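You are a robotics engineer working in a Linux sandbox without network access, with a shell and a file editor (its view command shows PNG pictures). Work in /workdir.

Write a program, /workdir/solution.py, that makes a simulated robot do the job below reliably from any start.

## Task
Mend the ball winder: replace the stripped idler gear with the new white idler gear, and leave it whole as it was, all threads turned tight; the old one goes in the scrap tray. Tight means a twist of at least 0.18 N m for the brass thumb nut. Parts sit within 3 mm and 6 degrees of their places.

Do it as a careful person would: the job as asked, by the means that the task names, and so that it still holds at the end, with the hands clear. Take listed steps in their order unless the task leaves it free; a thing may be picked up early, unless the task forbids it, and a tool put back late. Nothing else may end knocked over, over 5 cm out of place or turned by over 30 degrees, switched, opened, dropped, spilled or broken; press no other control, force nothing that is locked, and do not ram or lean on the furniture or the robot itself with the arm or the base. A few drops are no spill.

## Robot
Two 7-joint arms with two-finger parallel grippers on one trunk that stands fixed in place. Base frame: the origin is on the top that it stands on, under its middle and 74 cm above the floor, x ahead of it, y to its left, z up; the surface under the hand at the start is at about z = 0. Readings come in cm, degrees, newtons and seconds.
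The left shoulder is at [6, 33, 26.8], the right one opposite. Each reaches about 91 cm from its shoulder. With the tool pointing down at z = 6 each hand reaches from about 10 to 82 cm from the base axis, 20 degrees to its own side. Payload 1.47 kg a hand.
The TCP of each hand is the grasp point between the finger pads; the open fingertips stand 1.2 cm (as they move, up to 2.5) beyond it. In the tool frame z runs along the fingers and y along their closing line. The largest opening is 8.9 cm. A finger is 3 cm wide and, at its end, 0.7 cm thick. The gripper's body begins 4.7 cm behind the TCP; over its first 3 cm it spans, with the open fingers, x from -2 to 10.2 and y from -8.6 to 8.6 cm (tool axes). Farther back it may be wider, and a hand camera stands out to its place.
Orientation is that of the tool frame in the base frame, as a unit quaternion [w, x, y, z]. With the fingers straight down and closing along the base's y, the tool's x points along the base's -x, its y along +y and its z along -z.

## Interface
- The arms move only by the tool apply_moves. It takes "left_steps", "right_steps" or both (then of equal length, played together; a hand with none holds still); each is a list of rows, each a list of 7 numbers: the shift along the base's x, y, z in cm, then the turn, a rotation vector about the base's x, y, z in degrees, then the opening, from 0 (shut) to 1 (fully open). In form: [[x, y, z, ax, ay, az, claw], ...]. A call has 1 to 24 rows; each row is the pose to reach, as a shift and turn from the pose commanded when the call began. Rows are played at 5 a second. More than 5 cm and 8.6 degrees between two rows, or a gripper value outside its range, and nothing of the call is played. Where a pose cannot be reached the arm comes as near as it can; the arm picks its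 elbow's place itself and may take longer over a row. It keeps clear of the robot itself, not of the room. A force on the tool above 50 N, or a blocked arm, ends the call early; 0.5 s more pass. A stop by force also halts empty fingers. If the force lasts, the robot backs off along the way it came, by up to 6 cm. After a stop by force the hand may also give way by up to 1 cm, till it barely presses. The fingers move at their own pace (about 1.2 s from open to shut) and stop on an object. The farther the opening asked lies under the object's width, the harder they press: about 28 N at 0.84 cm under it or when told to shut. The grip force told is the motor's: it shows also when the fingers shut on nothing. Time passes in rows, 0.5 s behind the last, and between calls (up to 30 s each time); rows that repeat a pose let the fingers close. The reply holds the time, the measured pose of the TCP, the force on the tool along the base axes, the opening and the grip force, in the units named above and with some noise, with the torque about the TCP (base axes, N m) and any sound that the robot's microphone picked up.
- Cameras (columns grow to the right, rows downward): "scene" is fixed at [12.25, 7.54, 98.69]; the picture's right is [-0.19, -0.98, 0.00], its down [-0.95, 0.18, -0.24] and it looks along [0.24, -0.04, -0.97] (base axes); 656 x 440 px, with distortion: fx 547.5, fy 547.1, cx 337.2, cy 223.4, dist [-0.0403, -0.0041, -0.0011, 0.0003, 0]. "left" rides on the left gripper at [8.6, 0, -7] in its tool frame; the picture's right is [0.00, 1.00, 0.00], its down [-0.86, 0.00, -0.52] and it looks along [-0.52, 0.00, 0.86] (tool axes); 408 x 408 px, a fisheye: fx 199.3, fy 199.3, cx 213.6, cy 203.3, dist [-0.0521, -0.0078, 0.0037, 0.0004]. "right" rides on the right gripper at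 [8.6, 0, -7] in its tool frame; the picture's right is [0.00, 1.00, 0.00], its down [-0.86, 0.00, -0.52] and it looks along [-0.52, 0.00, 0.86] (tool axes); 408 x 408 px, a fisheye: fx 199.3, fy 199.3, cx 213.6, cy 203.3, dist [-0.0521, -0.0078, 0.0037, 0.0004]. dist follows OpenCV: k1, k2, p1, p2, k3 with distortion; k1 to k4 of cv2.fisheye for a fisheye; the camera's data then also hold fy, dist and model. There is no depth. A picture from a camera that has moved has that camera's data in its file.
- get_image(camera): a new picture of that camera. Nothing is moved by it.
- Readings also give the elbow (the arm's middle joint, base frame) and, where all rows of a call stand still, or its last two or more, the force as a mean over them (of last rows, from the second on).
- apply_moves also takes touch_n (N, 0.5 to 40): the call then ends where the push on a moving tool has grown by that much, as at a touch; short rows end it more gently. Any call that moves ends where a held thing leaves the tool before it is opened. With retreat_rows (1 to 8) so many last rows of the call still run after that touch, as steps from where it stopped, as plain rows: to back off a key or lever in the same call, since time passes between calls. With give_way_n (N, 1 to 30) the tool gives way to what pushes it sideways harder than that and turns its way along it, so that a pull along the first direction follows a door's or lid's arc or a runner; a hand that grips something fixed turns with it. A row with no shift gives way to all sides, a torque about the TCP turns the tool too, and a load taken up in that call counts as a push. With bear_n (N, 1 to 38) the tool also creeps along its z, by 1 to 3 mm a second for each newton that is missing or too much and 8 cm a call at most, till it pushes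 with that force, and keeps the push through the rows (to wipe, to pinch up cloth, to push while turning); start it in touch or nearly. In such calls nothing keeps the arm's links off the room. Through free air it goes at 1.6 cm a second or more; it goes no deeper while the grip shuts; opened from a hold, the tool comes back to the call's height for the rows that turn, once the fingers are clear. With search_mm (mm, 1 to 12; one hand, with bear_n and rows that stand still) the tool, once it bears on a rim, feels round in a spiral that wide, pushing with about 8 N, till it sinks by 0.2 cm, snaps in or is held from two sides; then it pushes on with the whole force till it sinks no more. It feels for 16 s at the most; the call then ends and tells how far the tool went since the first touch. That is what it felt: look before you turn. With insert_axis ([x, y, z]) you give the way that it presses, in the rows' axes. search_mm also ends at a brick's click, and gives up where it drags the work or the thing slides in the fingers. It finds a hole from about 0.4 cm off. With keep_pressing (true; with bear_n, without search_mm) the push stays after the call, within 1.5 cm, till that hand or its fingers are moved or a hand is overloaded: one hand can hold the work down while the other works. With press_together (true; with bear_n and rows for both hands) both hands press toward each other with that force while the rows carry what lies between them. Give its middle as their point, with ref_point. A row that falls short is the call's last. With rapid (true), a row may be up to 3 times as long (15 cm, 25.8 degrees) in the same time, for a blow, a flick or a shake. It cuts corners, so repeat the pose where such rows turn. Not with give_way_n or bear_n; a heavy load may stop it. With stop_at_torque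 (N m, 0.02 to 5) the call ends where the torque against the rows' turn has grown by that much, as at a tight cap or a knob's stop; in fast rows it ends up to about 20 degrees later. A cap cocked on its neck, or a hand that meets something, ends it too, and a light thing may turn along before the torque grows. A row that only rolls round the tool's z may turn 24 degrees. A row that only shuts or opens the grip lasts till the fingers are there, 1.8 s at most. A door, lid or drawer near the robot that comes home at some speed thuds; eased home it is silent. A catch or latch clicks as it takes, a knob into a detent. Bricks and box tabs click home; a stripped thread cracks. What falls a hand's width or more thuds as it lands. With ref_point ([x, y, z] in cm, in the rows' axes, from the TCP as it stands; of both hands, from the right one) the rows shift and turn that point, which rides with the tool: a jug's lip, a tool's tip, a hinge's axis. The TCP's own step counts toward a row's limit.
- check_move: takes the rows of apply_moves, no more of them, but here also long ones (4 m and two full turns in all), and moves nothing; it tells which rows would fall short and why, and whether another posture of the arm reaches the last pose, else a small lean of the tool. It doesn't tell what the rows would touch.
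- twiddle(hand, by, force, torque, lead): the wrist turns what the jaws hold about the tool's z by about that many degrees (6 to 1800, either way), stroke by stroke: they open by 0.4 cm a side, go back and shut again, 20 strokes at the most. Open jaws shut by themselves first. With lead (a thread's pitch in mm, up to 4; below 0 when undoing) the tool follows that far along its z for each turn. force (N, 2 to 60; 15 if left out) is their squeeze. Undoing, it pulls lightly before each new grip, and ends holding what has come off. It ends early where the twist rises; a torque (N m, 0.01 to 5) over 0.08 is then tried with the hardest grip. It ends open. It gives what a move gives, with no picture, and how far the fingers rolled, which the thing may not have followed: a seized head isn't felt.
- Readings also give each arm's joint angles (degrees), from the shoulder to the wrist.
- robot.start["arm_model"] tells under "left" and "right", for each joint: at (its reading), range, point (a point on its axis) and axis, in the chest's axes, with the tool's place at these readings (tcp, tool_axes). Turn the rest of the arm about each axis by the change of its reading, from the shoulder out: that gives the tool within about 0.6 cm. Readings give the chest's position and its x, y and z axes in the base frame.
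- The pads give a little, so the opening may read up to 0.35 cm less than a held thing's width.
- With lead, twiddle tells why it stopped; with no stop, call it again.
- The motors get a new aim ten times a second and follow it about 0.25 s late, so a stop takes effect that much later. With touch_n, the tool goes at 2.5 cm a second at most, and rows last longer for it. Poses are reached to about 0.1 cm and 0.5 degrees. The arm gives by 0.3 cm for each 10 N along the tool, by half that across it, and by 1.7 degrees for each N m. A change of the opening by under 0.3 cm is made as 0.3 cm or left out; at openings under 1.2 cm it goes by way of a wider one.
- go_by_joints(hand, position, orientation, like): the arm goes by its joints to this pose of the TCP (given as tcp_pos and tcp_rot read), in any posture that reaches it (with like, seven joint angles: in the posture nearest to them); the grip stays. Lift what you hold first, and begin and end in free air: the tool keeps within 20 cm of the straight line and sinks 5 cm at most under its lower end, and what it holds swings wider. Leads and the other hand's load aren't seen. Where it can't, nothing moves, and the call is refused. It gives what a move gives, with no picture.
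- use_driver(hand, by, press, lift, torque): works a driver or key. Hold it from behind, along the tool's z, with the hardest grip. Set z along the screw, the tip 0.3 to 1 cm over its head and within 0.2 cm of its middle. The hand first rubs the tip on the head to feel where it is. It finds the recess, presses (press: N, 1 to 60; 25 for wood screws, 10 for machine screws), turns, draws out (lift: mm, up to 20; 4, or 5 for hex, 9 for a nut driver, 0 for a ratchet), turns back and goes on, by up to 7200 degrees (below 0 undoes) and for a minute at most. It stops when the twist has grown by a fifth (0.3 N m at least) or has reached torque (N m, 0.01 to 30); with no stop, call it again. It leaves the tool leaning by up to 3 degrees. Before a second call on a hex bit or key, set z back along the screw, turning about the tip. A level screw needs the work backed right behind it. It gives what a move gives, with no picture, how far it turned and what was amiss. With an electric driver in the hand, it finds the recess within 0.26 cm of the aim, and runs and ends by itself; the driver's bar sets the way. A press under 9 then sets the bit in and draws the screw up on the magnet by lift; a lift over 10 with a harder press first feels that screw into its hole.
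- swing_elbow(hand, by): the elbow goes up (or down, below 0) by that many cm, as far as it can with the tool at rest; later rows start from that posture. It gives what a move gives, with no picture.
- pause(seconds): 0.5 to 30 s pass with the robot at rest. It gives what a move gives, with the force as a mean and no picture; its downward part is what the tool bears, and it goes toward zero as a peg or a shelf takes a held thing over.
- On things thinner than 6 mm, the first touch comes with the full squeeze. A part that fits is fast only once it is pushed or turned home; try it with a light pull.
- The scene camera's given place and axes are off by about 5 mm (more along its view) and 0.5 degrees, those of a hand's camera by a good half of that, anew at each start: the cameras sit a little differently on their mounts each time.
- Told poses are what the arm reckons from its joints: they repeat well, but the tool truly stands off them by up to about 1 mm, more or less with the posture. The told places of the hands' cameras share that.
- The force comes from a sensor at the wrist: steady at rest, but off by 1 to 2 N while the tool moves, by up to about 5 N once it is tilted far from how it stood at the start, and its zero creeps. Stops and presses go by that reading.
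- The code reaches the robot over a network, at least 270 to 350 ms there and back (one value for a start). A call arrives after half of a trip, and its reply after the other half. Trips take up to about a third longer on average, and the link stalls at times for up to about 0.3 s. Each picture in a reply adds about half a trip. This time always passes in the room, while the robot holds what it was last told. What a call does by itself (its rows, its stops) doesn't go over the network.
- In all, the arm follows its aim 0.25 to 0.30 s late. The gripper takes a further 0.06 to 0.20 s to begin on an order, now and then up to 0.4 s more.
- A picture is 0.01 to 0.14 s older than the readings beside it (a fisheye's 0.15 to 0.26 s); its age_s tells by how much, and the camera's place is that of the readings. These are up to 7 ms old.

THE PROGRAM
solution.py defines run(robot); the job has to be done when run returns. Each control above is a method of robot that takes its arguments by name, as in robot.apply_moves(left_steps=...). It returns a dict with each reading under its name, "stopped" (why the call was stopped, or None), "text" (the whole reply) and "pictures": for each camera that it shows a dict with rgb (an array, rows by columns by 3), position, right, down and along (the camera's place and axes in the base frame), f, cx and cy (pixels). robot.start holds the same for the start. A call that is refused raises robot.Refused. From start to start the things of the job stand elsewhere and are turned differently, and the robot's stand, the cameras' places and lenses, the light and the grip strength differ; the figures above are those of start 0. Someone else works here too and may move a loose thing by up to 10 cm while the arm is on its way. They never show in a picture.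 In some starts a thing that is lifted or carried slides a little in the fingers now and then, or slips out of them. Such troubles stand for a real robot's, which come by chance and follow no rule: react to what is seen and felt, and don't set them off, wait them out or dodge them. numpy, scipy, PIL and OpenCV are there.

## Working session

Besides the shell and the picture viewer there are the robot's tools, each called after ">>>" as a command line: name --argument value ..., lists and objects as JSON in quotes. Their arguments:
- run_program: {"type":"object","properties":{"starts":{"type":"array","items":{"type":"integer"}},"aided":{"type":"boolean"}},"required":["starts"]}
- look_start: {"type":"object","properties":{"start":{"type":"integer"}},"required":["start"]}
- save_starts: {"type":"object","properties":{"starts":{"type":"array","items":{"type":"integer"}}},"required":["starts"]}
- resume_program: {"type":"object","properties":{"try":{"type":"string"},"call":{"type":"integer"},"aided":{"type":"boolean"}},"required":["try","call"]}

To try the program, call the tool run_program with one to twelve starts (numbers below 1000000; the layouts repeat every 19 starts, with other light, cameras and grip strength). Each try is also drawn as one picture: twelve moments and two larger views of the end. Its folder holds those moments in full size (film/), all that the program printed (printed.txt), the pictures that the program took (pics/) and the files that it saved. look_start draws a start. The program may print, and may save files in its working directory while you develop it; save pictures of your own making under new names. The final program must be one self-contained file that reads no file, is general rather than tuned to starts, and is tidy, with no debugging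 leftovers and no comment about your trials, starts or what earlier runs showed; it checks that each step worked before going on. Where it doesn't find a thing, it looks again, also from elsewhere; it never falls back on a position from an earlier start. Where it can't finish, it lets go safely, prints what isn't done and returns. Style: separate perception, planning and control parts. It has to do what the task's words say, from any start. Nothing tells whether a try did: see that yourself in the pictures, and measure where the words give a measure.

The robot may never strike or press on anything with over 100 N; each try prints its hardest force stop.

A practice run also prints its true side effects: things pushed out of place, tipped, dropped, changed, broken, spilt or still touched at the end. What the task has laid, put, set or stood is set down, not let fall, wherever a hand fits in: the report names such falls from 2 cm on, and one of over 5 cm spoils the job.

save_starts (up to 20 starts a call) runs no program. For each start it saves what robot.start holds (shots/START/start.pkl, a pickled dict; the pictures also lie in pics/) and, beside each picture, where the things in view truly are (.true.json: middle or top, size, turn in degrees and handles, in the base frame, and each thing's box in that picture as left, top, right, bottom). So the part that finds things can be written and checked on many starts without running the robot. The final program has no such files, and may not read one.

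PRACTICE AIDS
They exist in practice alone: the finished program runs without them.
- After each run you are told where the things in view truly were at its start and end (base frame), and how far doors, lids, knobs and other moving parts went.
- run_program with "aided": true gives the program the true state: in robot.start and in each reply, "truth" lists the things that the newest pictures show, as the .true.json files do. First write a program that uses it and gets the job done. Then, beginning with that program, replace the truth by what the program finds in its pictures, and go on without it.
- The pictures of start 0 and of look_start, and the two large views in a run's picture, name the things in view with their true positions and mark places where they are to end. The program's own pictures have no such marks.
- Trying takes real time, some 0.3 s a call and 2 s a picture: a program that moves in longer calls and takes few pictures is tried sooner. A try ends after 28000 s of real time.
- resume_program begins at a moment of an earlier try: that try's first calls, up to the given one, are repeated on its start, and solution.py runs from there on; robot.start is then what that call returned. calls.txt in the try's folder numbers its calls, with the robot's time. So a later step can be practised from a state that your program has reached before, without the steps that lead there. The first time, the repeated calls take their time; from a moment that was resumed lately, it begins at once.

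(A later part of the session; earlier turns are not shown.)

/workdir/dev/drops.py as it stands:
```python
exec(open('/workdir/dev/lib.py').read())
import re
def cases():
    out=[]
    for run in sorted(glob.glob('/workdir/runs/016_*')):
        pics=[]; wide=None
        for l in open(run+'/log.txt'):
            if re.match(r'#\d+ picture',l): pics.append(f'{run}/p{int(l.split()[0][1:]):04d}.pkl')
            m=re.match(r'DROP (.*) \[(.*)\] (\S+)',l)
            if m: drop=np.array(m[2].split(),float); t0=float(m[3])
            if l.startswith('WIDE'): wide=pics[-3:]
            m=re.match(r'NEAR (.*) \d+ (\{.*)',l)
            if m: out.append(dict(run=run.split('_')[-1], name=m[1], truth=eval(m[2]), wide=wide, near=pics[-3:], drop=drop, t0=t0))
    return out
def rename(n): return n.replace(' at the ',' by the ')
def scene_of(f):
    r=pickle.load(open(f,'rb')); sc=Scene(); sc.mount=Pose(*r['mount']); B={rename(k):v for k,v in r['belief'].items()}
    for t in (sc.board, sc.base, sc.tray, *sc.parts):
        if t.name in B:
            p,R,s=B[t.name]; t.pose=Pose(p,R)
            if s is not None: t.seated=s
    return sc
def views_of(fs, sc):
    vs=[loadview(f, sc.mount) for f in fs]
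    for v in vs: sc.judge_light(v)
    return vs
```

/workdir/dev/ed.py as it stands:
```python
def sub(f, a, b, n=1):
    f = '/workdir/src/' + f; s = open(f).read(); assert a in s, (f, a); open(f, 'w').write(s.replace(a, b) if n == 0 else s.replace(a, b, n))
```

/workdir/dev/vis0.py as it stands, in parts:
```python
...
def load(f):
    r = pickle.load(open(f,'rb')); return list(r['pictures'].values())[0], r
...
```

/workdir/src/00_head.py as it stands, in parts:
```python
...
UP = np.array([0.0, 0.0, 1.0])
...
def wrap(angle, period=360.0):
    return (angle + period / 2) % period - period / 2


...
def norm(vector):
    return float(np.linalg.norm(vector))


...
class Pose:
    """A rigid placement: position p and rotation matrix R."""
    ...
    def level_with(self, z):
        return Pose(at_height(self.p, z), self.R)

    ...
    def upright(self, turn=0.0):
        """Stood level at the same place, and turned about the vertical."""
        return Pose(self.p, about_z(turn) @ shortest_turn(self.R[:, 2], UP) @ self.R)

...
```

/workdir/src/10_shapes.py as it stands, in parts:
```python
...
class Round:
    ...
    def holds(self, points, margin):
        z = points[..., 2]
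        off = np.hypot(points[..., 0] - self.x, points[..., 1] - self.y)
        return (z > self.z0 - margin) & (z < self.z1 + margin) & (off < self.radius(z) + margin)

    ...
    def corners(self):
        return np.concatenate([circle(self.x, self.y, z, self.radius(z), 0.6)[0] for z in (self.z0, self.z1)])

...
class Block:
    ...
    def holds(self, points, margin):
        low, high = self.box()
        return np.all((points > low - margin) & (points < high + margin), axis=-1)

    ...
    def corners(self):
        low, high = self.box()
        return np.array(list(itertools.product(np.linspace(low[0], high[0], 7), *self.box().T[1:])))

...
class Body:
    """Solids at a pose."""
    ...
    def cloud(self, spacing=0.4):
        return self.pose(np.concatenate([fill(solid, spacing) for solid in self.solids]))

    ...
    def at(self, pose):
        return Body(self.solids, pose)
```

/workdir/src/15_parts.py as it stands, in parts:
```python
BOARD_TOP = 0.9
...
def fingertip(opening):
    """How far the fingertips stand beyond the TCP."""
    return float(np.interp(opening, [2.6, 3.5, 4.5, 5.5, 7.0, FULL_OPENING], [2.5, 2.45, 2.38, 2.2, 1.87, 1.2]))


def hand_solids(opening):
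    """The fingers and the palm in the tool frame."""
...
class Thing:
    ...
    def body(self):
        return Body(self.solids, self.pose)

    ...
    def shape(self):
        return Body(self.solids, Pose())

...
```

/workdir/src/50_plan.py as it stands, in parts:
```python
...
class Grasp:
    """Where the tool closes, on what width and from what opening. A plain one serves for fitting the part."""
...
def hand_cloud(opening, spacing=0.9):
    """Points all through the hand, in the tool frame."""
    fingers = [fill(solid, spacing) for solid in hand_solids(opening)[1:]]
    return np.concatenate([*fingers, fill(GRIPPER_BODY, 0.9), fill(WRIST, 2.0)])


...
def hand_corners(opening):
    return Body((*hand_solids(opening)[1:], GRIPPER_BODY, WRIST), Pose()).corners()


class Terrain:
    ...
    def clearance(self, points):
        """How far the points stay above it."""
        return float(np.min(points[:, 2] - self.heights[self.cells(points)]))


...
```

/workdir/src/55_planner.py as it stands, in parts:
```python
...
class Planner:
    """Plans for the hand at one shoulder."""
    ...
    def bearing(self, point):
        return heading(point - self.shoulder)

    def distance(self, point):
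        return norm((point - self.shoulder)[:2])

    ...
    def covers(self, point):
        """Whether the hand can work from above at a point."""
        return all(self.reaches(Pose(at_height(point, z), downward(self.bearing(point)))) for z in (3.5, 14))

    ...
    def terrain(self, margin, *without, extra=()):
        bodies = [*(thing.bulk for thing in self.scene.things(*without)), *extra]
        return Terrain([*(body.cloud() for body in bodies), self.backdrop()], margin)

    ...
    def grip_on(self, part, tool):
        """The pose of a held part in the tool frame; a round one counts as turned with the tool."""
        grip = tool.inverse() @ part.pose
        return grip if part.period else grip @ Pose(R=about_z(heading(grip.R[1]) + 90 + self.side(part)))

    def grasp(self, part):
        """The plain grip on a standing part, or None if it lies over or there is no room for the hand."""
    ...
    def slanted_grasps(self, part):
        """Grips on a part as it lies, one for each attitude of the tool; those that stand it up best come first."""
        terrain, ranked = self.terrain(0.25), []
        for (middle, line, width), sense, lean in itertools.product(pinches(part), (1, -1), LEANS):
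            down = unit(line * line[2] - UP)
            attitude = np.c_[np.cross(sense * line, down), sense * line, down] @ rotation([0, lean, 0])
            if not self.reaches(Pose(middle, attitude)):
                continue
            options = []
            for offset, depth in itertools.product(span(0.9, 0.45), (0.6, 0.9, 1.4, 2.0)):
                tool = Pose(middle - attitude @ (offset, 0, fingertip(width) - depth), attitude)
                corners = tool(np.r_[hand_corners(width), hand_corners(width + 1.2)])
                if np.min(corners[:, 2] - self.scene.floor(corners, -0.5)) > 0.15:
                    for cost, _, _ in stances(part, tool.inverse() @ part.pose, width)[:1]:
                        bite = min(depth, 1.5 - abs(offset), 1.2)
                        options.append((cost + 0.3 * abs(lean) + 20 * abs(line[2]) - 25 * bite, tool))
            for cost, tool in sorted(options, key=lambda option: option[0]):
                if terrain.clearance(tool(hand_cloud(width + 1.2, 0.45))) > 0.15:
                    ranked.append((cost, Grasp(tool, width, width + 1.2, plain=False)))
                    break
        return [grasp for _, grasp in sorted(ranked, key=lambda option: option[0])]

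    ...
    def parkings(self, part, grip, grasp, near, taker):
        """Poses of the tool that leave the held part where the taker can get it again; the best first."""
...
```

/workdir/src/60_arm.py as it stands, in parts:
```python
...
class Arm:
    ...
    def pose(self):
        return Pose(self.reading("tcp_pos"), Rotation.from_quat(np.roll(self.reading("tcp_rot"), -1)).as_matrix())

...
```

```bash
cd /workdir; grep -E "^(==|!!|  )" runs/019_start0/log.txt | grep -v settle | cut -c1-175; for r in runs/019_*; do echo $r $(grep -c swing_elbow $r/log.txt); grep -E "sits_home|^!!" $r/log.txt | cut -c1-170; done
```

```text
== finding the winder
   find_winder winder -> True [35.6 11.4  0.9]  e=0.00/0 cpu=0.6
== measuring the winder
  > survey left []
   survey winder -> True [35.61 11.92  0.9 ] err=[ 0.11 -0.08 -0.05] dyaw=-0.4 tilt=0.0/0 e=0.73/2848 cpu=1.0
== finding the white gear
   search white gear -> True [39.73 -5.67  0.9 ] err=[ 0.23 -0.37 -0.05] dyaw=0.0 tilt=0.0/0 e=0.59/138 cpu=0.6
   search white gear -> True [39.58 -5.32  0.9 ] err=[ 0.08 -0.02 -0.05] dyaw=0.0 tilt=0.0/0 e=0.47/133 cpu=0.3
== finding the scrap tray
   search scrap tray -> True [ 44.64 -18.15   0.9 ] err=[ 0.14 -0.15  0.  ] dyaw=0.5 tilt=0.0/0 e=0.44/168 cpu=1.6
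   search scrap tray -> True [ 44.6  -18.09   0.9 ] err=[ 0.1  -0.09  0.  ] dyaw=-0.2 tilt=0.0/0 e=0.34/168 cpu=1.1
== taking off the cone
   follow_winder winder -> True [35.63 11.85  0.9 ] err=[ 0.13 -0.15 -0.05] dyaw=-0.3 tilt=0.0/0 e=0.89/821 cpu=0.2
   follow_winder winder -> True [35.64 11.87  0.9 ] err=[ 0.14 -0.13 -0.05] dyaw=-0.3 tilt=0.0/0 e=0.80/602 cpu=0.2
  > park left ['']
   pose_in_hand cone -> moved [ 0.03 -0.04  0.05] [0. 0. 0.] [25.65 -2.04  3.92] err=[ 0.15 -0.16 -0.03] dyaw=0.0 tilt=0.2/0 e=0.80/602 cpu=0.0
   confirm cone -> True [25.48 -2.01  0.9 ] err=[ 0.08 -0.11 -0.05] dyaw=0.0 tilt=0.0/0 e=0.91/205 cpu=0.1
== taking off the crank
   follow_winder winder -> True [35.6  11.89  0.9 ] err=[ 0.1  -0.11 -0.05] dyaw=-0.4 tilt=0.0/0 e=0.64/1118 cpu=0.2
   follow_winder winder -> True [35.61 11.91  0.9 ] err=[ 0.11 -0.09 -0.05] dyaw=-0.3 tilt=0.0/0 e=0.71/1068 cpu=0.2
  > park left ['']
   pose_in_hand crank -> moved [-0.01 -0.   -0.03] [-0.    0.   -0.38] [27.67 25.95  3.88] err=[ 0.17 -0.04 -0.02] dyaw=-0.4 tilt=0.1/0 e=0.71/1068 cpu=0.1
   confirm crank -> True [27.75 25.88  0.9 ] err=[ 0.15 -0.1   0.  ] dyaw=-0.7 tilt=0.0/0 e=0.84/130 cpu=0.1
== taking off the nut by the crank
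   follow_winder winder -> True [35.56 11.89  0.9 ] err=[ 0.06 -0.11 -0.05] dyaw=-0.3 tilt=0.0/0 e=0.69/865 cpu=0.2
   follow_winder winder -> True [35.56 11.91  0.9 ] err=[ 0.06 -0.09 -0.05] dyaw=-0.3 tilt=0.0/0 e=0.62/734 cpu=0.2
  > park left ['']
   pose_in_hand nut by the crank -> moved [ 0.06 -0.   -0.06] [0. 0. 0.] [35.64 27.94  3.82] err=[ 0.14 -0.06 -0.08] dyaw=0.0 tilt=0.5/0 e=0.62/734 cpu=0.0
   confirm nut by the crank -> True [35.66 27.83  0.9 ] err=[ 0.06 -0.07  0.  ] dyaw=0.0 tilt=0.0/0 e=0.95/75 cpu=0.0
== taking off the nut by the cone
   follow_winder winder -> True [35.71 11.83  0.9 ] err=[ 0.21 -0.17 -0.05] dyaw=-0.3 tilt=0.0/0 e=0.71/998 cpu=0.2
   follow_winder winder -> True [35.7  11.86  0.9 ] err=[ 0.2  -0.14 -0.05] dyaw=-0.2 tilt=0.0/0 e=0.67/759 cpu=0.2
  > park left ['']
   pose_in_hand nut by the cone -> moved [-0.02 -0.01 -0.19] [0. 0. 0.] [32.63 -7.17  3.74] err=[ 0.14  0.13 -0.26] dyaw=0.0 tilt=0.4/0 e=0.67/759 cpu=0.0
   confirm nut by the cone -> True [32.72 -7.33  0.9 ] err=[ 0.12 -0.13  0.  ] dyaw=0.0 tilt=0.0/0 e=0.94/75 cpu=0.0
== taking off the cover
   follow_winder winder -> True [35.64 11.82  0.9 ] err=[ 0.14 -0.08 -0.05] dyaw=-0.3 tilt=0.0/0 e=0.62/1088 cpu=0.2
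   follow_winder winder -> True [35.65 11.83  0.9 ] err=[ 0.15 -0.07 -0.05] dyaw=-0.3 tilt=0.0/0 e=0.53/986 cpu=0.2
  > park left ['']
   pose_in_hand cover -> moved [0.1  0.03 0.03] [ 0.17 -0.   -0.2 ] [46.62  9.83  3.98] err=[ 0.11 -0.07 -0.02] dyaw=-0.5 tilt=0.4/0 e=0.53/986 cpu=0.1
   confirm cover -> True [46.65  9.71  0.9 ] err=[ 0.15 -0.09  0.  ] dyaw=-0.5 tilt=0.0/0 e=0.79/370 cpu=0.2
== scrapping the stripped gear
   follow_winder winder -> True [35.72 11.8   0.9 ] err=[ 0.12 -0.1  -0.05] dyaw=-0.1 tilt=0.0/0 e=0.78/678 cpu=0.2
   follow_winder winder -> True [35.74 11.82  0.9 ] err=[ 0.14 -0.08 -0.05] dyaw=-0.1 tilt=0.0/0 e=0.69/491 cpu=0.1
   pose_in_hand stripped gear -> moved [0.05 0.01 0.08] [0. 0. 0.] [ 44.62 -18.19   4.47] err=[ 0.12 -0.09  0.12] dyaw=0.0 tilt=0.2/0 e=0.69/491 cpu=0.0
   confirm scrap tray -> True [ 44.6  -17.84   0.9 ] err=[0.1  0.16 0.  ] dyaw=-0.2 tilt=0.0/0 e=0.78/112 cpu=0.2
   confirm scrap tray -> True [ 44.58 -17.85   0.9 ] err=[0.08 0.15 0.  ] dyaw=-0.3 tilt=0.0/0 e=0.84/119 cpu=0.1
   confirm stripped gear -> True [ 44.53 -17.92   1.3 ] err=[ 0.03 -0.12 -0.05] dyaw=0.0 tilt=0.0/0 e=0.76/136 cpu=0.0
== fitting the white gear
   confirm white gear -> True [39.62 -5.4   0.9 ] err=[ 0.12 -0.1  -0.05] dyaw=0.0 tilt=0.0/0 e=0.80/137 cpu=0.0
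   confirm white gear -> True [39.62 -5.36  0.9 ] err=[ 0.12 -0.06 -0.05] dyaw=0.0 tilt=0.0/0 e=0.73/129 cpu=0.0
   confirm white gear -> True [39.78 -5.35  0.9 ] err=[ 0.08 -0.05 -0.05] dyaw=0.0 tilt=0.0/0 e=0.75/106 cpu=0.1
   pose_in_hand white gear -> moved [-0.03 -0.   -0.04] [0. 0. 0.] [35.73 10.8   7.88] err=[ 0.13  0.   -0.07] dyaw=0.0 tilt=0.0/0 e=0.75/106 cpu=0.0
   follow_winder winder -> True [35.72 11.84  0.9 ] err=[ 0.12 -0.06 -0.05] dyaw=-0.2 tilt=0.0/0 e=0.77/425 cpu=0.2
   pose_in_hand white gear -> moved [ 0.02 -0.    0.05] [0. 0. 0.] [35.69 10.84  5.18] err=[ 0.09 -0.06  0.03] dyaw=0.0 tilt=0.1/0 e=0.77/425 cpu=0.0
   follow_winder winder -> True [35.72 11.78  0.9 ] err=[ 0.12 -0.12 -0.05] dyaw=-0.2 tilt=0.0/0 e=0.79/415 cpu=0.1
   follow_winder winder -> True [35.73 11.79  0.9 ] err=[ 0.13 -0.11 -0.05] dyaw=-0.0 tilt=0.0/0 e=0.81/523 cpu=0.1
   sits_home white gear -> True [35.73 10.79  2.6 ] err=[ 0.13 -0.11 -0.05] dyaw=0.0 tilt=0.0/0 e=0.82/118 cpu=0.0 dz=0.11
== fitting the cover
   confirm cover -> True [46.66  9.72  0.9 ] err=[ 0.16 -0.08  0.  ] dyaw=-0.6 tilt=0.0/0 e=0.91/370 cpu=0.2
   confirm cover -> True [46.64  9.73  0.9 ] err=[ 0.14 -0.07  0.  ] dyaw=-0.5 tilt=0.0/0 e=0.82/370 cpu=0.2
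   confirm cover -> False [46.64  9.73  0.9 ] err=[ 0.04 -0.07  0.  ] dyaw=-0.5 tilt=0.0/0 e=0.78/346 cpu=0.2
   pose_in_hand cover -> moved [ 0.08 -0.02  0.01] [ 0.01 -0.    0.09] [35.75 11.83  6.91] err=[ 0.05 -0.07  0.01] dyaw=0.0 tilt=0.3/0 e=0.78/346 cpu=0.0
   follow_winder winder -> True [35.74 11.79  0.9 ] err=[ 0.14 -0.11 -0.05] dyaw=0.1 tilt=0.0/0 e=0.47/693 cpu=0.1
   pose_in_hand cover -> moved [-0.02  0.02 -0.03] [ 0.19  0.   -0.21] [35.8  11.85  6.41] err=[ 0.09 -0.15  0.01] dyaw=-0.2 tilt=0.4/0 e=0.47/693 cpu=0.0
   follow_winder winder -> True [35.66 11.85  0.9 ] err=[ 0.06 -0.05 -0.05] dyaw=-0.2 tilt=0.0/0 e=0.50/688 cpu=0.1
   follow_winder winder -> True [35.7  11.82  0.9 ] err=[ 0.1  -0.08 -0.05] dyaw=-0.1 tilt=0.0/0 e=0.57/732 cpu=0.2
   sits_home cover -> True [35.7  11.82  3.8 ] err=[ 0.2  -0.18 -0.  ] dyaw=-0.1 tilt=0.0/0 e=0.72/350 cpu=0.0 dz=0.10
== fitting the nut by the crank
   confirm nut by the crank -> True [35.68 27.81  0.9 ] err=[ 0.08 -0.09  0.  ] dyaw=0.0 tilt=0.0/0 e=0.90/75 cpu=0.0
   confirm nut by the crank -> True [35.68 27.83  0.9 ] err=[ 0.08 -0.07  0.  ] dyaw=0.0 tilt=0.0/0 e=0.88/72 cpu=0.0
   confirm nut by the crank -> True [35.83 27.82  0.9 ] err=[ 0.13 -0.08  0.  ] dyaw=0.0 tilt=0.0/0 e=0.89/59 cpu=0.0
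   pose_in_hand nut by the crank -> moved [0.03 0.02 0.04] [0. 0. 0.] [35.79 22.05  7.62] err=[-0.01  0.06  0.12] dyaw=0.0 tilt=0.2/0 e=0.89/59 cpu=0.0
   follow_winder winder -> True [35.61 11.96  0.9 ] err=[ 0.01  0.06 -0.05] dyaw=0.1 tilt=0.0/0 e=0.73/333 cpu=0.1
   pose_in_hand nut by the crank -> moved [0.04 0.03 0.07] [0. 0. 0.] [35.68 22.18  7.28] err=[-0.02  0.08  0.08] dyaw=0.0 tilt=0.1/0 e=0.73/333 cpu=0.0
   follow_winder winder -> True [35.6  11.94  0.9 ] err=[ 0.    0.04 -0.05] dyaw=-0.1 tilt=0.0/0 e=0.61/557 cpu=0.2
   follow_winder winder -> True [35.61 11.85  0.9 ] err=[ 0.01 -0.05 -0.05] dyaw=0.2 tilt=0.0/0 e=0.60/979 cpu=0.2
   sits_home nut by the crank -> True [35.57 22.05  5.4 ] err=[ 0.07 -0.05 -0.  ] dyaw=0.0 tilt=0.0/0 e=0.96/74 cpu=0.0 dz=-0.15
== fitting the nut by the cone
   confirm nut by the cone -> True [32.73 -7.32  0.9 ] err=[ 0.13 -0.12  0.  ] dyaw=0.0 tilt=0.0/0 e=0.91/75 cpu=0.0
   confirm nut by the cone -> True [32.7  -7.31  0.9 ] err=[ 0.1  -0.11  0.  ] dyaw=0.0 tilt=0.0/0 e=0.95/75 cpu=0.0
   confirm nut by the cone -> True [32.83 -7.32  0.9 ] err=[ 0.13 -0.12  0.  ] dyaw=0.0 tilt=0.0/0 e=0.97/51 cpu=0.0
   pose_in_hand nut by the cone -> moved [ 0.06 -0.02  0.07] [0. 0. 0.] [35.77  1.62  7.74] err=[0.07 0.03 0.04] dyaw=0.0 tilt=0.2/0 e=0.97/51 cpu=0.0
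   follow_winder winder -> True [35.69 11.87  0.9 ] err=[ 0.09 -0.03 -0.05] dyaw=-0.1 tilt=0.0/0 e=0.64/821 cpu=0.2
   pose_in_hand nut by the cone -> moved [ 0.04 -0.   -0.02] [0. 0. 0.] [35.68  1.68  7.2 ] err=[-0.02  0.08  0.1 ] dyaw=0.0 tilt=0.4/0 e=0.64/821 cpu=0.0
   follow_winder winder -> True [35.74 11.88  0.9 ] err=[ 0.14 -0.02 -0.05] dyaw=0.1 tilt=0.0/0 e=0.66/761 cpu=0.2
   follow_winder winder -> True [35.7  11.84  0.9 ] err=[ 0.1  -0.06 -0.05] dyaw=-0.3 tilt=0.0/0 e=0.68/908 cpu=0.2
   sits_home nut by the cone -> True [35.66  1.64  5.4 ] err=[ 0.06 -0.06 -0.  ] dyaw=0.0 tilt=0.0/0 e=0.91/74 cpu=0.0 dz=-0.12
== fitting the crank
   confirm crank -> True [27.73 25.88  0.9 ] err=[ 0.13 -0.11  0.  ] dyaw=-0.2 tilt=0.0/0 e=0.91/135 cpu=0.1
   confirm crank -> False [27.73 25.88  0.9 ] err=[-0.37  6.89  0.  ] dyaw=-25.2 tilt=0.0/0 e=0.18/131 cpu=0.1
   confirm crank -> False [27.73 25.88  0.9 ] err=[-0.37  6.89  0.  ] dyaw=-25.2 tilt=0.0/0 e=0.11/134 cpu=0.1
   search crank -> True [27.99 19.52  0.9 ] err=[ 0.01 -0.06 -0.  ] dyaw=-0.5 tilt=0.0/0 e=0.51/128 cpu=0.7
   confirm crank -> True [28.02 19.48  0.9 ] err=[ 0.05 -0.09 -0.  ] dyaw=-1.0 tilt=0.0/0 e=0.92/135 cpu=0.1
   confirm crank -> True [28.04 19.49  0.9 ] err=[ 0.07 -0.08 -0.  ] dyaw=-1.0 tilt=0.0/0 e=0.77/130 cpu=0.1
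   confirm crank -> True [28.1  19.43  0.9 ] err=[ 0.12 -0.04 -0.  ] dyaw=-0.1 tilt=0.0/0 e=0.73/115 cpu=0.1
   pose_in_hand crank -> moved [-0.01  0.01 -0.02] [0.   0.   0.71] [35.85 16.09  7.93] err=[ 0.14 -0.12  0.03] dyaw=0.4 tilt=0.2/0 e=0.73/115 cpu=0.1
   follow_winder winder -> True [35.62 11.81  0.9 ] err=[ 0.02 -0.09 -0.05] dyaw=-0.3 tilt=0.0/0 e=0.66/1032 cpu=0.2
   pose_in_hand crank -> moved [-0.    0.01 -0.06] [ 0.   -0.   -0.28] [35.67 16.03  7.44] err=[ 0.09 -0.05 -0.05] dyaw=0.2 tilt=0.4/0 e=0.66/1032 cpu=0.1
   follow_winder winder -> True [35.64 11.81  0.9 ] err=[ 0.04 -0.09 -0.05] dyaw=-0.2 tilt=0.0/0 e=0.64/1023 cpu=0.2
   follow_winder winder -> True [35.69 11.82  0.9 ] err=[ 0.09 -0.08 -0.05] dyaw=-0.2 tilt=0.0/0 e=0.63/997 cpu=0.2
   sits_home crank -> True [35.7  16.02  5.7 ] err=[ 0.1  -0.07 -0.  ] dyaw=-0.2 tilt=0.0/0 e=0.82/130 cpu=0.0 dz=0.00
== fitting the cone
   confirm cone -> True [25.52 -2.01  0.9 ] err=[ 0.12 -0.11 -0.05] dyaw=0.0 tilt=0.0/0 e=0.91/205 cpu=0.1
   confirm cone -> True [25.48 -2.07  0.9 ] err=[ 0.08 -0.17 -0.05] dyaw=0.0 tilt=0.0/0 e=0.86/203 cpu=0.1
   confirm cone -> True [25.53 -2.05  0.9 ] err=[ 0.13 -0.15 -0.05] dyaw=0.0 tilt=0.0/0 e=0.82/176 cpu=0.0
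   pose_in_hand cone -> moved [-0.02 -0.01 -0.  ] [0. 0. 0.] [35.67  7.65  7.87] err=[ 0.06 -0.15  0.02] dyaw=0.0 tilt=0.1/0 e=0.82/176 cpu=0.1
   follow_winder winder -> True [35.62 11.76  0.9 ] err=[ 0.02 -0.14 -0.05] dyaw=0.2 tilt=0.0/0 e=0.63/347 cpu=0.2
   pose_in_hand cone -> moved [-0.02  0.01  0.03] [0. 0. 0.] [35.65  7.52  7.54] err=[ 0.14 -0.18 -0.01] dyaw=0.0 tilt=0.1/0 e=0.63/347 cpu=0.0
   follow_winder winder -> True [35.62 11.78  0.9 ] err=[ 0.02 -0.12 -0.05] dyaw=0.2 tilt=0.0/0 e=0.61/324 cpu=0.1
   follow_winder winder -> True [35.65 11.77  0.9 ] err=[ 0.05 -0.13 -0.05] dyaw=-0.1 tilt=0.0/0 e=0.85/600 cpu=0.2
   sits_home cone -> True [35.64  7.57  5.7 ] err=[ 0.04 -0.13 -0.05] dyaw=0.0 tilt=0.0/0 e=0.89/205 cpu=0.0 dz=0.03
== checking the scrap tray
   confirm scrap tray -> True [ 44.6  -18.08   0.9 ] err=[ 0.1  -0.08  0.  ] dyaw=-0.4 tilt=0.0/0 e=0.82/168 cpu=0.2
   confirm stripped gear -> True [ 44.57 -17.87   1.3 ] err=[ 0.07 -0.07 -0.05] dyaw=0.0 tilt=0.0/0 e=0.82/136 cpu=0.0
== clearing the hands
== clearing the hands
runs/019_start0 0
   sits_home white gear -> True [35.73 10.79  2.6 ] err=[ 0.13 -0.11 -0.05] dyaw=0.0 tilt=0.0/0 e=0.82/118 cpu=0.0 dz=0.11
   sits_home cover -> True [35.7  11.82  3.8 ] err=[ 0.2  -0.18 -0.  ] dyaw=-0.1 tilt=0.0/0 e=0.72/350 cpu=0.0 dz=0.10
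   sits_home nut by the crank -> True [35.57 22.05  5.4 ] err=[ 0.07 -0.05 -0.  ] dyaw=0.0 tilt=0.0/0 e=0.96/74 cpu=0.0 dz=-0.15
   sits_home nut by the cone -> True [35.66  1.64  5.4 ] err=[ 0.06 -0.06 -0.  ] dyaw=0.0 tilt=0.0/0 e=0.91/74 cpu=0.0 dz=-0.12
   sits_home crank -> True [35.7  16.02  5.7 ] err=[ 0.1  -0.07 -0.  ] dyaw=-0.2 tilt=0.0/0 e=0.82/130 cpu=0.0 dz=0.00
   sits_home cone -> True [35.64  7.57  5.7 ] err=[ 0.04 -0.13 -0.05] dyaw=0.0 tilt=0.0/0 e=0.89/205 cpu=0.0 dz=0.03
runs/019_start18 4
   sits_home white gear -> True [30.55  5.84  2.6 ] err=[ 0.05 -0.06 -0.05] dyaw=0.0 tilt=0.0/0 e=0.70/122 cpu=0.0 dz=0.13
   sits_home cover -> True [30.53  6.85  3.8 ] err=[ 0.03 -0.05  0.  ] dyaw=0.4 tilt=0.0/0 e=0.82/344 cpu=0.0 dz=0.00
   sits_home nut by the crank -> True [30.34 17.12  5.4 ] err=[-0.06  0.02  0.  ] dyaw=0.0 tilt=0.0/0 e=0.91/75 cpu=0.0 dz=-0.10
   sits_home nut by the cone -> True [30.5 -3.4  5.4] err=[-0.  -0.1  0. ] dyaw=0.0 tilt=0.0/0 e=0.96/74 cpu=0.0 dz=-0.09
   sits_home crank -> True [30.44 10.97  5.7 ] err=[ 0.04 -0.14 -0.  ] dyaw=0.5 tilt=0.0/0 e=0.82/136 cpu=0.0 dz=0.00
   sits_home cone -> True [30.42  2.58  5.7 ] err=[-0.08 -0.12 -0.05] dyaw=0.0 tilt=0.0/0 e=0.88/205 cpu=0.0 dz=0.01
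runs/019_start23 0
   sits_home white gear -> True [ 36.03 -29.04   2.6 ] err=[-0.07 -0.04 -0.05] dyaw=0.0 tilt=0.0/0 e=0.87/124 cpu=0.0 dz=0.04
   sits_home cover -> True [ 36.01 -28.05   3.8 ] err=[-0.09 -0.05  0.  ] dyaw=0.4 tilt=0.0/0 e=0.74/344 cpu=0.0 dz=0.08
   sits_home nut by the crank -> True [ 35.93 -17.91   5.4 ] err=[-0.07 -0.21 -0.  ] dyaw=0.0 tilt=0.0/0 e=0.93/75 cpu=0.0 dz=-0.00
   sits_home nut by the cone -> True [ 35.81 -38.33   5.4 ] err=[-0.19 -0.23 -0.  ] dyaw=0.0 tilt=0.0/0 e=0.97/75 cpu=0.0 dz=0.06
   sits_home crank -> True [ 35.86 -23.89   5.7 ] err=[-0.04 -0.09 -0.  ] dyaw=0.2 tilt=0.0/0 e=0.77/136 cpu=0.0 dz=0.01
   sits_home cone -> True [ 35.78 -32.32   5.7 ] err=[-0.12 -0.22 -0.05] dyaw=0.0 tilt=0.0/0 e=0.91/204 cpu=0.0 dz=-0.06
runs/019_start9 3
   sits_home white gear -> True [ 30.68 -33.78   2.6 ] err=[ 0.18  0.12 -0.05] dyaw=0.0 tilt=0.0/0 e=0.75/126 cpu=0.0 dz=0.02
   sits_home cover -> True [ 30.65 -32.74   3.8 ] err=[ 0.15  0.16 -0.  ] dyaw=-0.1 tilt=0.0/0 e=0.72/346 cpu=0.0 dz=0.08
   sits_home nut by the crank -> True [ 30.69 -22.54   5.4 ] err=[ 0.19  0.06 -0.  ] dyaw=0.0 tilt=0.0/0 e=0.95/74 cpu=0.0 dz=0.01
   sits_home nut by the cone -> True [ 30.54 -43.     5.4 ] err=[ 0.14  0.   -0.  ] dyaw=0.0 tilt=0.0/0 e=0.87/74 cpu=0.0 dz=-0.10
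   sits_home crank -> True [ 30.61 -28.54   5.7 ] err=[ 0.11  0.06 -0.  ] dyaw=-0.2 tilt=0.0/0 e=0.77/130 cpu=0.0 dz=0.02
   sits_home cone -> True [ 30.51 -36.94   5.7 ] err=[ 0.11  0.06 -0.05] dyaw=0.0 tilt=0.0/0 e=0.96/205 cpu=0.0 dz=0.01
```

View /workdir/runs/019_start0/film.png

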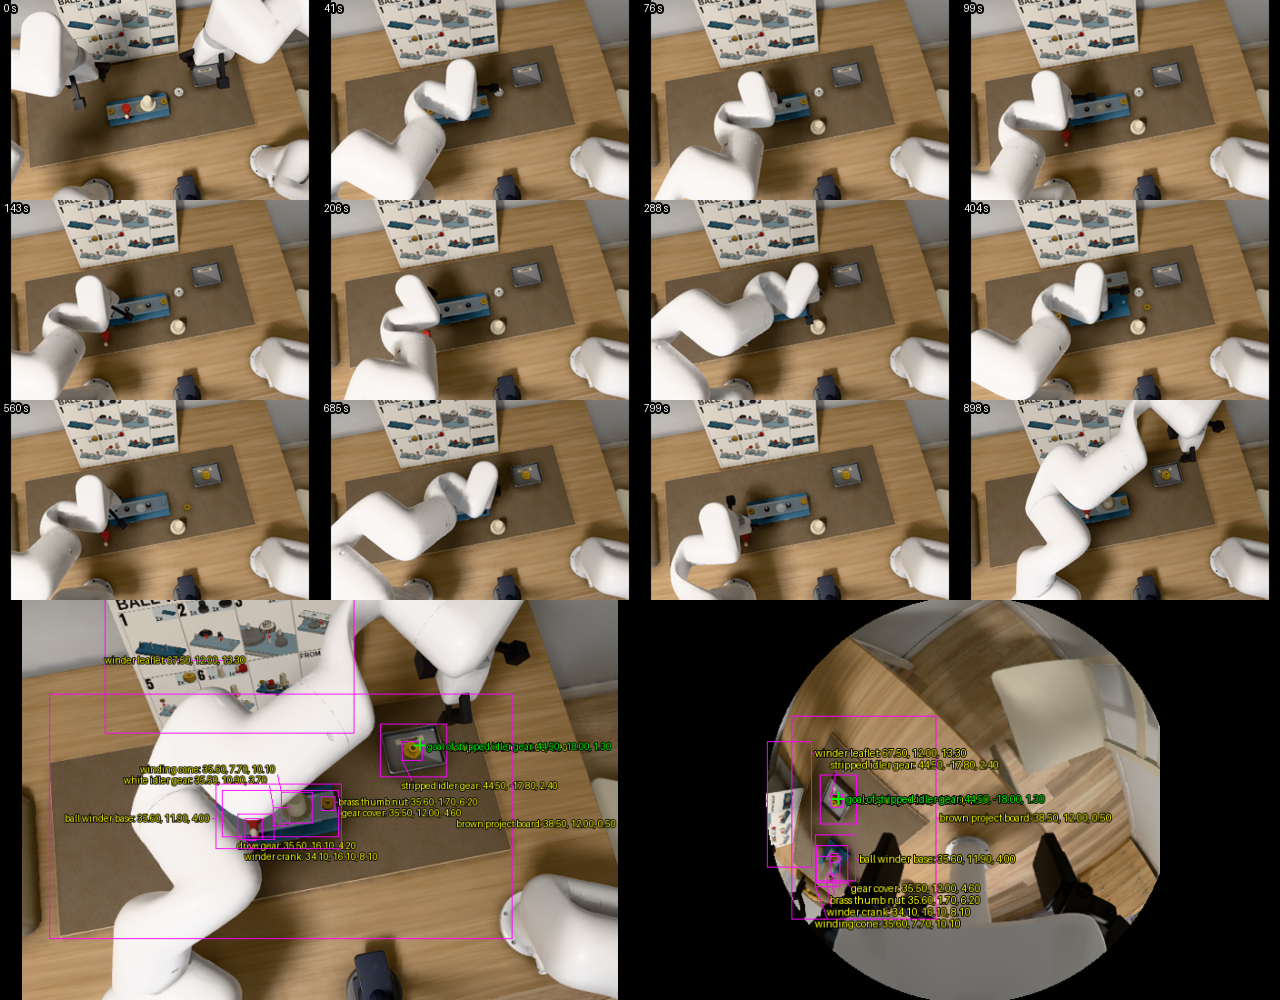

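```bash
cd /workdir; cat > dev/t4.py <<'E'
exec(open('/workdir/dev/drops.py').read())
from multiprocessing import Pool
def one(a):
    c,p,R=a; sc=scene_of(c['wide'][0]); part=next(x for x in sc.parts if x.name==rename(c['name'])); part.pose=Pose(p,R)
    for x in sc.parts:
        if x is not part and not x.seated and x is not sc.new_gear: x.pose=None
    pls=sorted((Planner(sc,np.array([6,y,26.8])) for y in (-33,33)), key=lambda pl: pl.distance(sc.base.pose.p))
    pl=next((q for q in pls if q.covers(p)),pls[0]); t=time.time(); txt=f"{c['run'][5:]} {c['name'][:3]} {'W' if pl is pls[0] else 'H'} at {(p-sc.base.pose.p)} tilt {part.pose.tilt:.0f}:"
    for k in range(3):
        g=pl.grasp(part); n=''
        if not g:
            G=pl.slanted_grasps(part); n=len(G)
            if not G: return txt+' NO GRASP'
            g=G[0]
        grip=pl.grip_on(part,g.tool); q=next(pl.parkings(part,grip,g,part.pose.p,pls[0]),None)
        if not q: return txt+' NO PLACE'
        lean=lambda T: round(math.degrees(math.atan2(T.R[2,0],-T.R[2,2])))
        m=grip([0,0,part.waist]); new=q@grip
        if g.plain: return txt+f' plain {time.time()-t:.0f}s'
        txt+=f" [{n} f{wrap(g.tool.facing-pl.bearing(g.tool.p)):.0f} l{lean(g.tool)} r{math.degrees(math.asin(g.tool.R[2,1])):.0f} w{g.width} x{m[0]:.1f} d{fingertip(g.width)-m[2]:.1f} -> f{wrap(q.facing-pl.bearing(q.p)):.0f} l{lean(q)} t{new.tilt:.0f} z{part.shape.at(new).corners()[:,2].min()-.9:.1f} {norm((new.p-part.pose.p)[:2]):.0f}cm]"
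        part.pose=new.upright().level_with(BOARD_TOP) if new.tilt<part.steady else new
    return txt+' STUCK'
print('\n'.join(t for t in sorted(Pool(2).map(one,pickle.load(open('/workdir/tmp/fallen.pkl','rb')),1),key=lambda t:t.split()[1]) if '[' in t.split(':')[1] or 'NO' in t))
E
OMP_NUM_THREADS=1 python3 dev/t4.py
```

```text
0 con W at [-10.18   2.65   3.23] tilt 102: [4 f105 l-10 r0 w3.45 x-0.5 d1.4 -> f16 l0 t92 z0.0 16cm] [36 f16 l-25 r0 w3.45 x0.0 d1.4 -> f-1 l67 t0 z0.0 1cm] plain 1s
3 con W at [-13.67   6.05   3.19] tilt 107: [35 f77 l-40 r0 w3.45 x-0.5 d0.9 -> f-6 l67 t0 z0.0 14cm] plain 0s
4 con W at [ 5.34 -4.57  3.23] tilt 102: [12 f-2 l0 r0 w3.45 x0.0 d1.4 -> f-47 l10 t92 z0.0 31cm] [71 f-46 l-25 r0 w3.45 x0.0 d1.4 -> f2 l67 t0 z0.0 2cm] plain 1s
5 con W at [-23.21 -15.63   2.3 ] tilt 102: NO GRASP
2 cov W at [4.05 0.88 1.44] tilt 32: NO GRASP
3 cov W at [-4.84  1.52  1.45] tilt 32: [10 f-113 l15 r-16 w5.6000000000000005 x-4.8 d1.6 -> f76 l10 t17 z0.0 20cm] plain 1s
5 cov W at [-5.75 -0.47  0.84] tilt 19: NO GRASP
9 cov W at [ 6.63 -0.8   1.44] tilt 32: [69 f114 l0 r-16 w5.6000000000000005 x4.4 d0.9 -> f-41 l5 t17 z-0.0 20cm] plain 2s
1 cra W at [12.43 -2.87  1.54] tilt 91: NO GRASP
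12 cra W at [11.12 -8.49  1.56] tilt 90: NO GRASP
3 cra W at [11.19 -3.96  0.57] tilt 23: [12 f-128 l5 r0 w3.2 x0.4 d0.9 -> f-42 l-18 t0 z-0.0 29cm] plain 1s
4 cra W at [12.41  3.67  1.48] tilt 90: NO GRASP
5 cra W at [13.59  0.94  2.81] tilt 154: [2 f-36 l60 r0 w3.2 x-0.9 d0.6 -> f30 l-40 t106 z-0.0 25cm] [23 f33 l70 r0 w3.2 x0.4 d0.9 -> f-70 l-36 t0 z0.1 45cm] plain 1s
0 nut W at [  3.13 -14.71   1.29] tilt 97: NO GRASP
0 nut W at [ 6.25 -7.92  0.  ] tilt 0: [16 f-128 l0 r0 w2.5 x0.9 d0.6 -> f18 l0 t0 z-0.0 15cm] plain 1s
1 nut W at [11.74 -2.41  1.49] tilt 179: NO GRASP
12 nut W at [8.6  9.77 1.51] tilt 179: NO GRASP
2 nut W at [6.68 6.54 1.15] tilt 90: [10 f62 l-5 r0 w2.5 x-0.9 d0.6 -> f-19 l70 t15 z-0.0 12cm] plain 0s
3 nut W at [5.71 4.89 0.47] tilt 47: NO GRASP
4 nut W at [-5.1   5.14  1.16] tilt 93: [5 f-27 l0 r0 w2.5 x0.9 d0.6 -> f-21 l0 t93 z0.0 14cm] [23 f-21 l70 r0 w2.5 x-0.9 d0.6 -> f0 l-10 t13 z-0.0 0cm] plain 0s
5 nut W at [  1.78 -18.27   1.47] tilt 179: NO GRASP
9 nut W at [  3.42 -14.88   1.88] tilt 144: NO GRASP
0 whi W at [ 2.48 -6.54  3.71] tilt 128: [2 f58 l20 r-16 w3.45 x-0.9 d0.6 -> f18 l60 t90 z-0.0 14cm] [24 f17 l-20 r0 w3.45 x-0.9 d0.6 -> f5 l70 t0 z0.4 4cm] plain 1s
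12 whi W at [11.83 -2.38  1.94] tilt 130: [10 f-23 l50 r0 w3.45 x-0.4 d0.6 -> f-44 l-35 t45 z0.1 30cm] plain 0s
3 whi H at [-9.79 -7.17  0.84] tilt 29: [35 f66 l25 r0 w3.45 x-0.9 d0.6 -> f-2 l0 t4 z0.1 10cm] plain 0s
```

```bash
cd /workdir; python3 - <<'E'
exec(open('dev/ed.py').read())
sub('55_planner.py','''        terrain, ranked = self.terrain(0.25), []
''','''        terrain, ranked = self.terrain(0.25, part), []
        passed = np.concatenate([part.body.cloud(0.6) - depth * UP for depth in (0, 0.8, 1.6, 3, 5)])
''')
sub('55_planner.py','''                if terrain.clearance(tool(hand_cloud(width + 1.2, 0.45))) > 0.15:
                    ranked.append((cost, Grasp(tool, width, width + 1.2, plain=False)))
''','''                if (terrain.clearance(tool(hand_cloud(gap, 0.45))) > 0.15
                        and not Body(hand_solids(gap), tool).holds(passed, 0.15).any()):
                    ranked.append((cost, Grasp(tool, width, gap, plain=False)))
''')
sub('55_planner.py','''            options = []
''','''            options, gap = [], width + 1.2
''')
sub('55_planner.py','hand_corners(width + 1.2)','hand_corners(gap)')
E
OMP_NUM_THREADS=1 python3 dev/t4.py
```

```text
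0 con W at [-10.18   2.65   3.23] tilt 102: [13 f-72 l65 r-20 w3.45 x-0.9 d0.6 -> f17 l-38 t0 z0.0 17cm] plain 1s
3 con W at [-13.67   6.05   3.19] tilt 107: [44 f77 l-40 r0 w3.45 x-0.5 d0.9 -> f-6 l67 t0 z0.0 14cm] plain 1s
4 con W at [ 5.34 -4.57  3.23] tilt 102: [25 f-2 l0 r0 w3.45 x0.0 d1.4 -> f-47 l10 t92 z0.0 31cm] [104 f-46 l-25 r0 w3.45 x0.0 d1.4 -> f2 l67 t0 z0.0 2cm] plain 2s
5 con W at [-23.21 -15.63   2.3 ] tilt 102: NO GRASP
2 cov W at [4.05 0.88 1.44] tilt 32: NO GRASP
3 cov W at [-4.84  1.52  1.45] tilt 32: [11 f-113 l15 r-16 w5.6000000000000005 x-4.8 d1.6 -> f76 l10 t17 z0.0 20cm] plain 1s
5 cov W at [-5.75 -0.47  0.84] tilt 19: NO GRASP
9 cov W at [ 6.63 -0.8   1.44] tilt 32: [96 f-73 l0 r16 w5.6000000000000005 x-0.4 d0.9 -> f-46 l-5 t17 z-0.0 26cm] plain 2s
1 cra W at [12.43 -2.87  1.54] tilt 91: NO GRASP
12 cra W at [11.12 -8.49  1.56] tilt 90: NO GRASP
3 cra W at [11.19 -3.96  0.57] tilt 23: [25 f-128 l5 r0 w3.2 x0.4 d0.9 -> f-42 l-18 t0 z-0.0 29cm] plain 1s
4 cra W at [12.41  3.67  1.48] tilt 90: NO GRASP
5 cra W at [13.59  0.94  2.81] tilt 154: [9 f-36 l60 r0 w3.2 x-0.9 d0.6 -> f30 l-40 t106 z-0.0 25cm] [68 f33 l70 r0 w3.2 x0.4 d0.9 -> f-70 l-36 t0 z0.1 45cm] plain 2s
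0 nut W at [  3.13 -14.71   1.29] tilt 97: NO GRASP
0 nut W at [ 6.25 -7.92  0.  ] tilt 0: [16 f-128 l0 r0 w2.5 x0.9 d0.6 -> f18 l0 t0 z-0.0 15cm] plain 1s
1 nut W at [11.74 -2.41  1.49] tilt 179: NO GRASP
12 nut W at [8.6  9.77 1.51] tilt 179: NO GRASP
2 nut W at [6.68 6.54 1.15] tilt 90: [10 f62 l-5 r0 w2.5 x-0.9 d0.6 -> f-19 l70 t15 z-0.0 12cm] plain 0s
3 nut W at [5.71 4.89 0.47] tilt 47: NO GRASP
4 nut W at [-5.1   5.14  1.16] tilt 93: [5 f-27 l0 r0 w2.5 x0.9 d0.6 -> f-21 l0 t93 z0.0 14cm] [23 f-21 l70 r0 w2.5 x-0.9 d0.6 -> f0 l-10 t13 z-0.0 0cm] plain 0s
5 nut W at [  1.78 -18.27   1.47] tilt 179: NO GRASP
9 nut W at [  3.42 -14.88   1.88] tilt 144: NO GRASP
0 whi W at [ 2.48 -6.54  3.71] tilt 128: [14 f-123 l0 r16 w3.45 x0.9 d0.6 -> f19 l-40 t90 z-0.0 14cm] [28 f20 l70 r0 w3.45 x-0.4 d0.9 -> f0 l0 t20 z-0.0 0cm] plain 1s
12 whi W at [11.83 -2.38  1.94] tilt 130: [14 f-23 l50 r0 w3.45 x-0.4 d0.6 -> f-44 l-35 t45 z0.1 30cm] plain 1s
3 whi H at [-9.79 -7.17  0.84] tilt 29: [44 f66 l25 r0 w3.45 x-0.9 d0.6 -> f-2 l0 t4 z0.1 10cm] plain 0s
```

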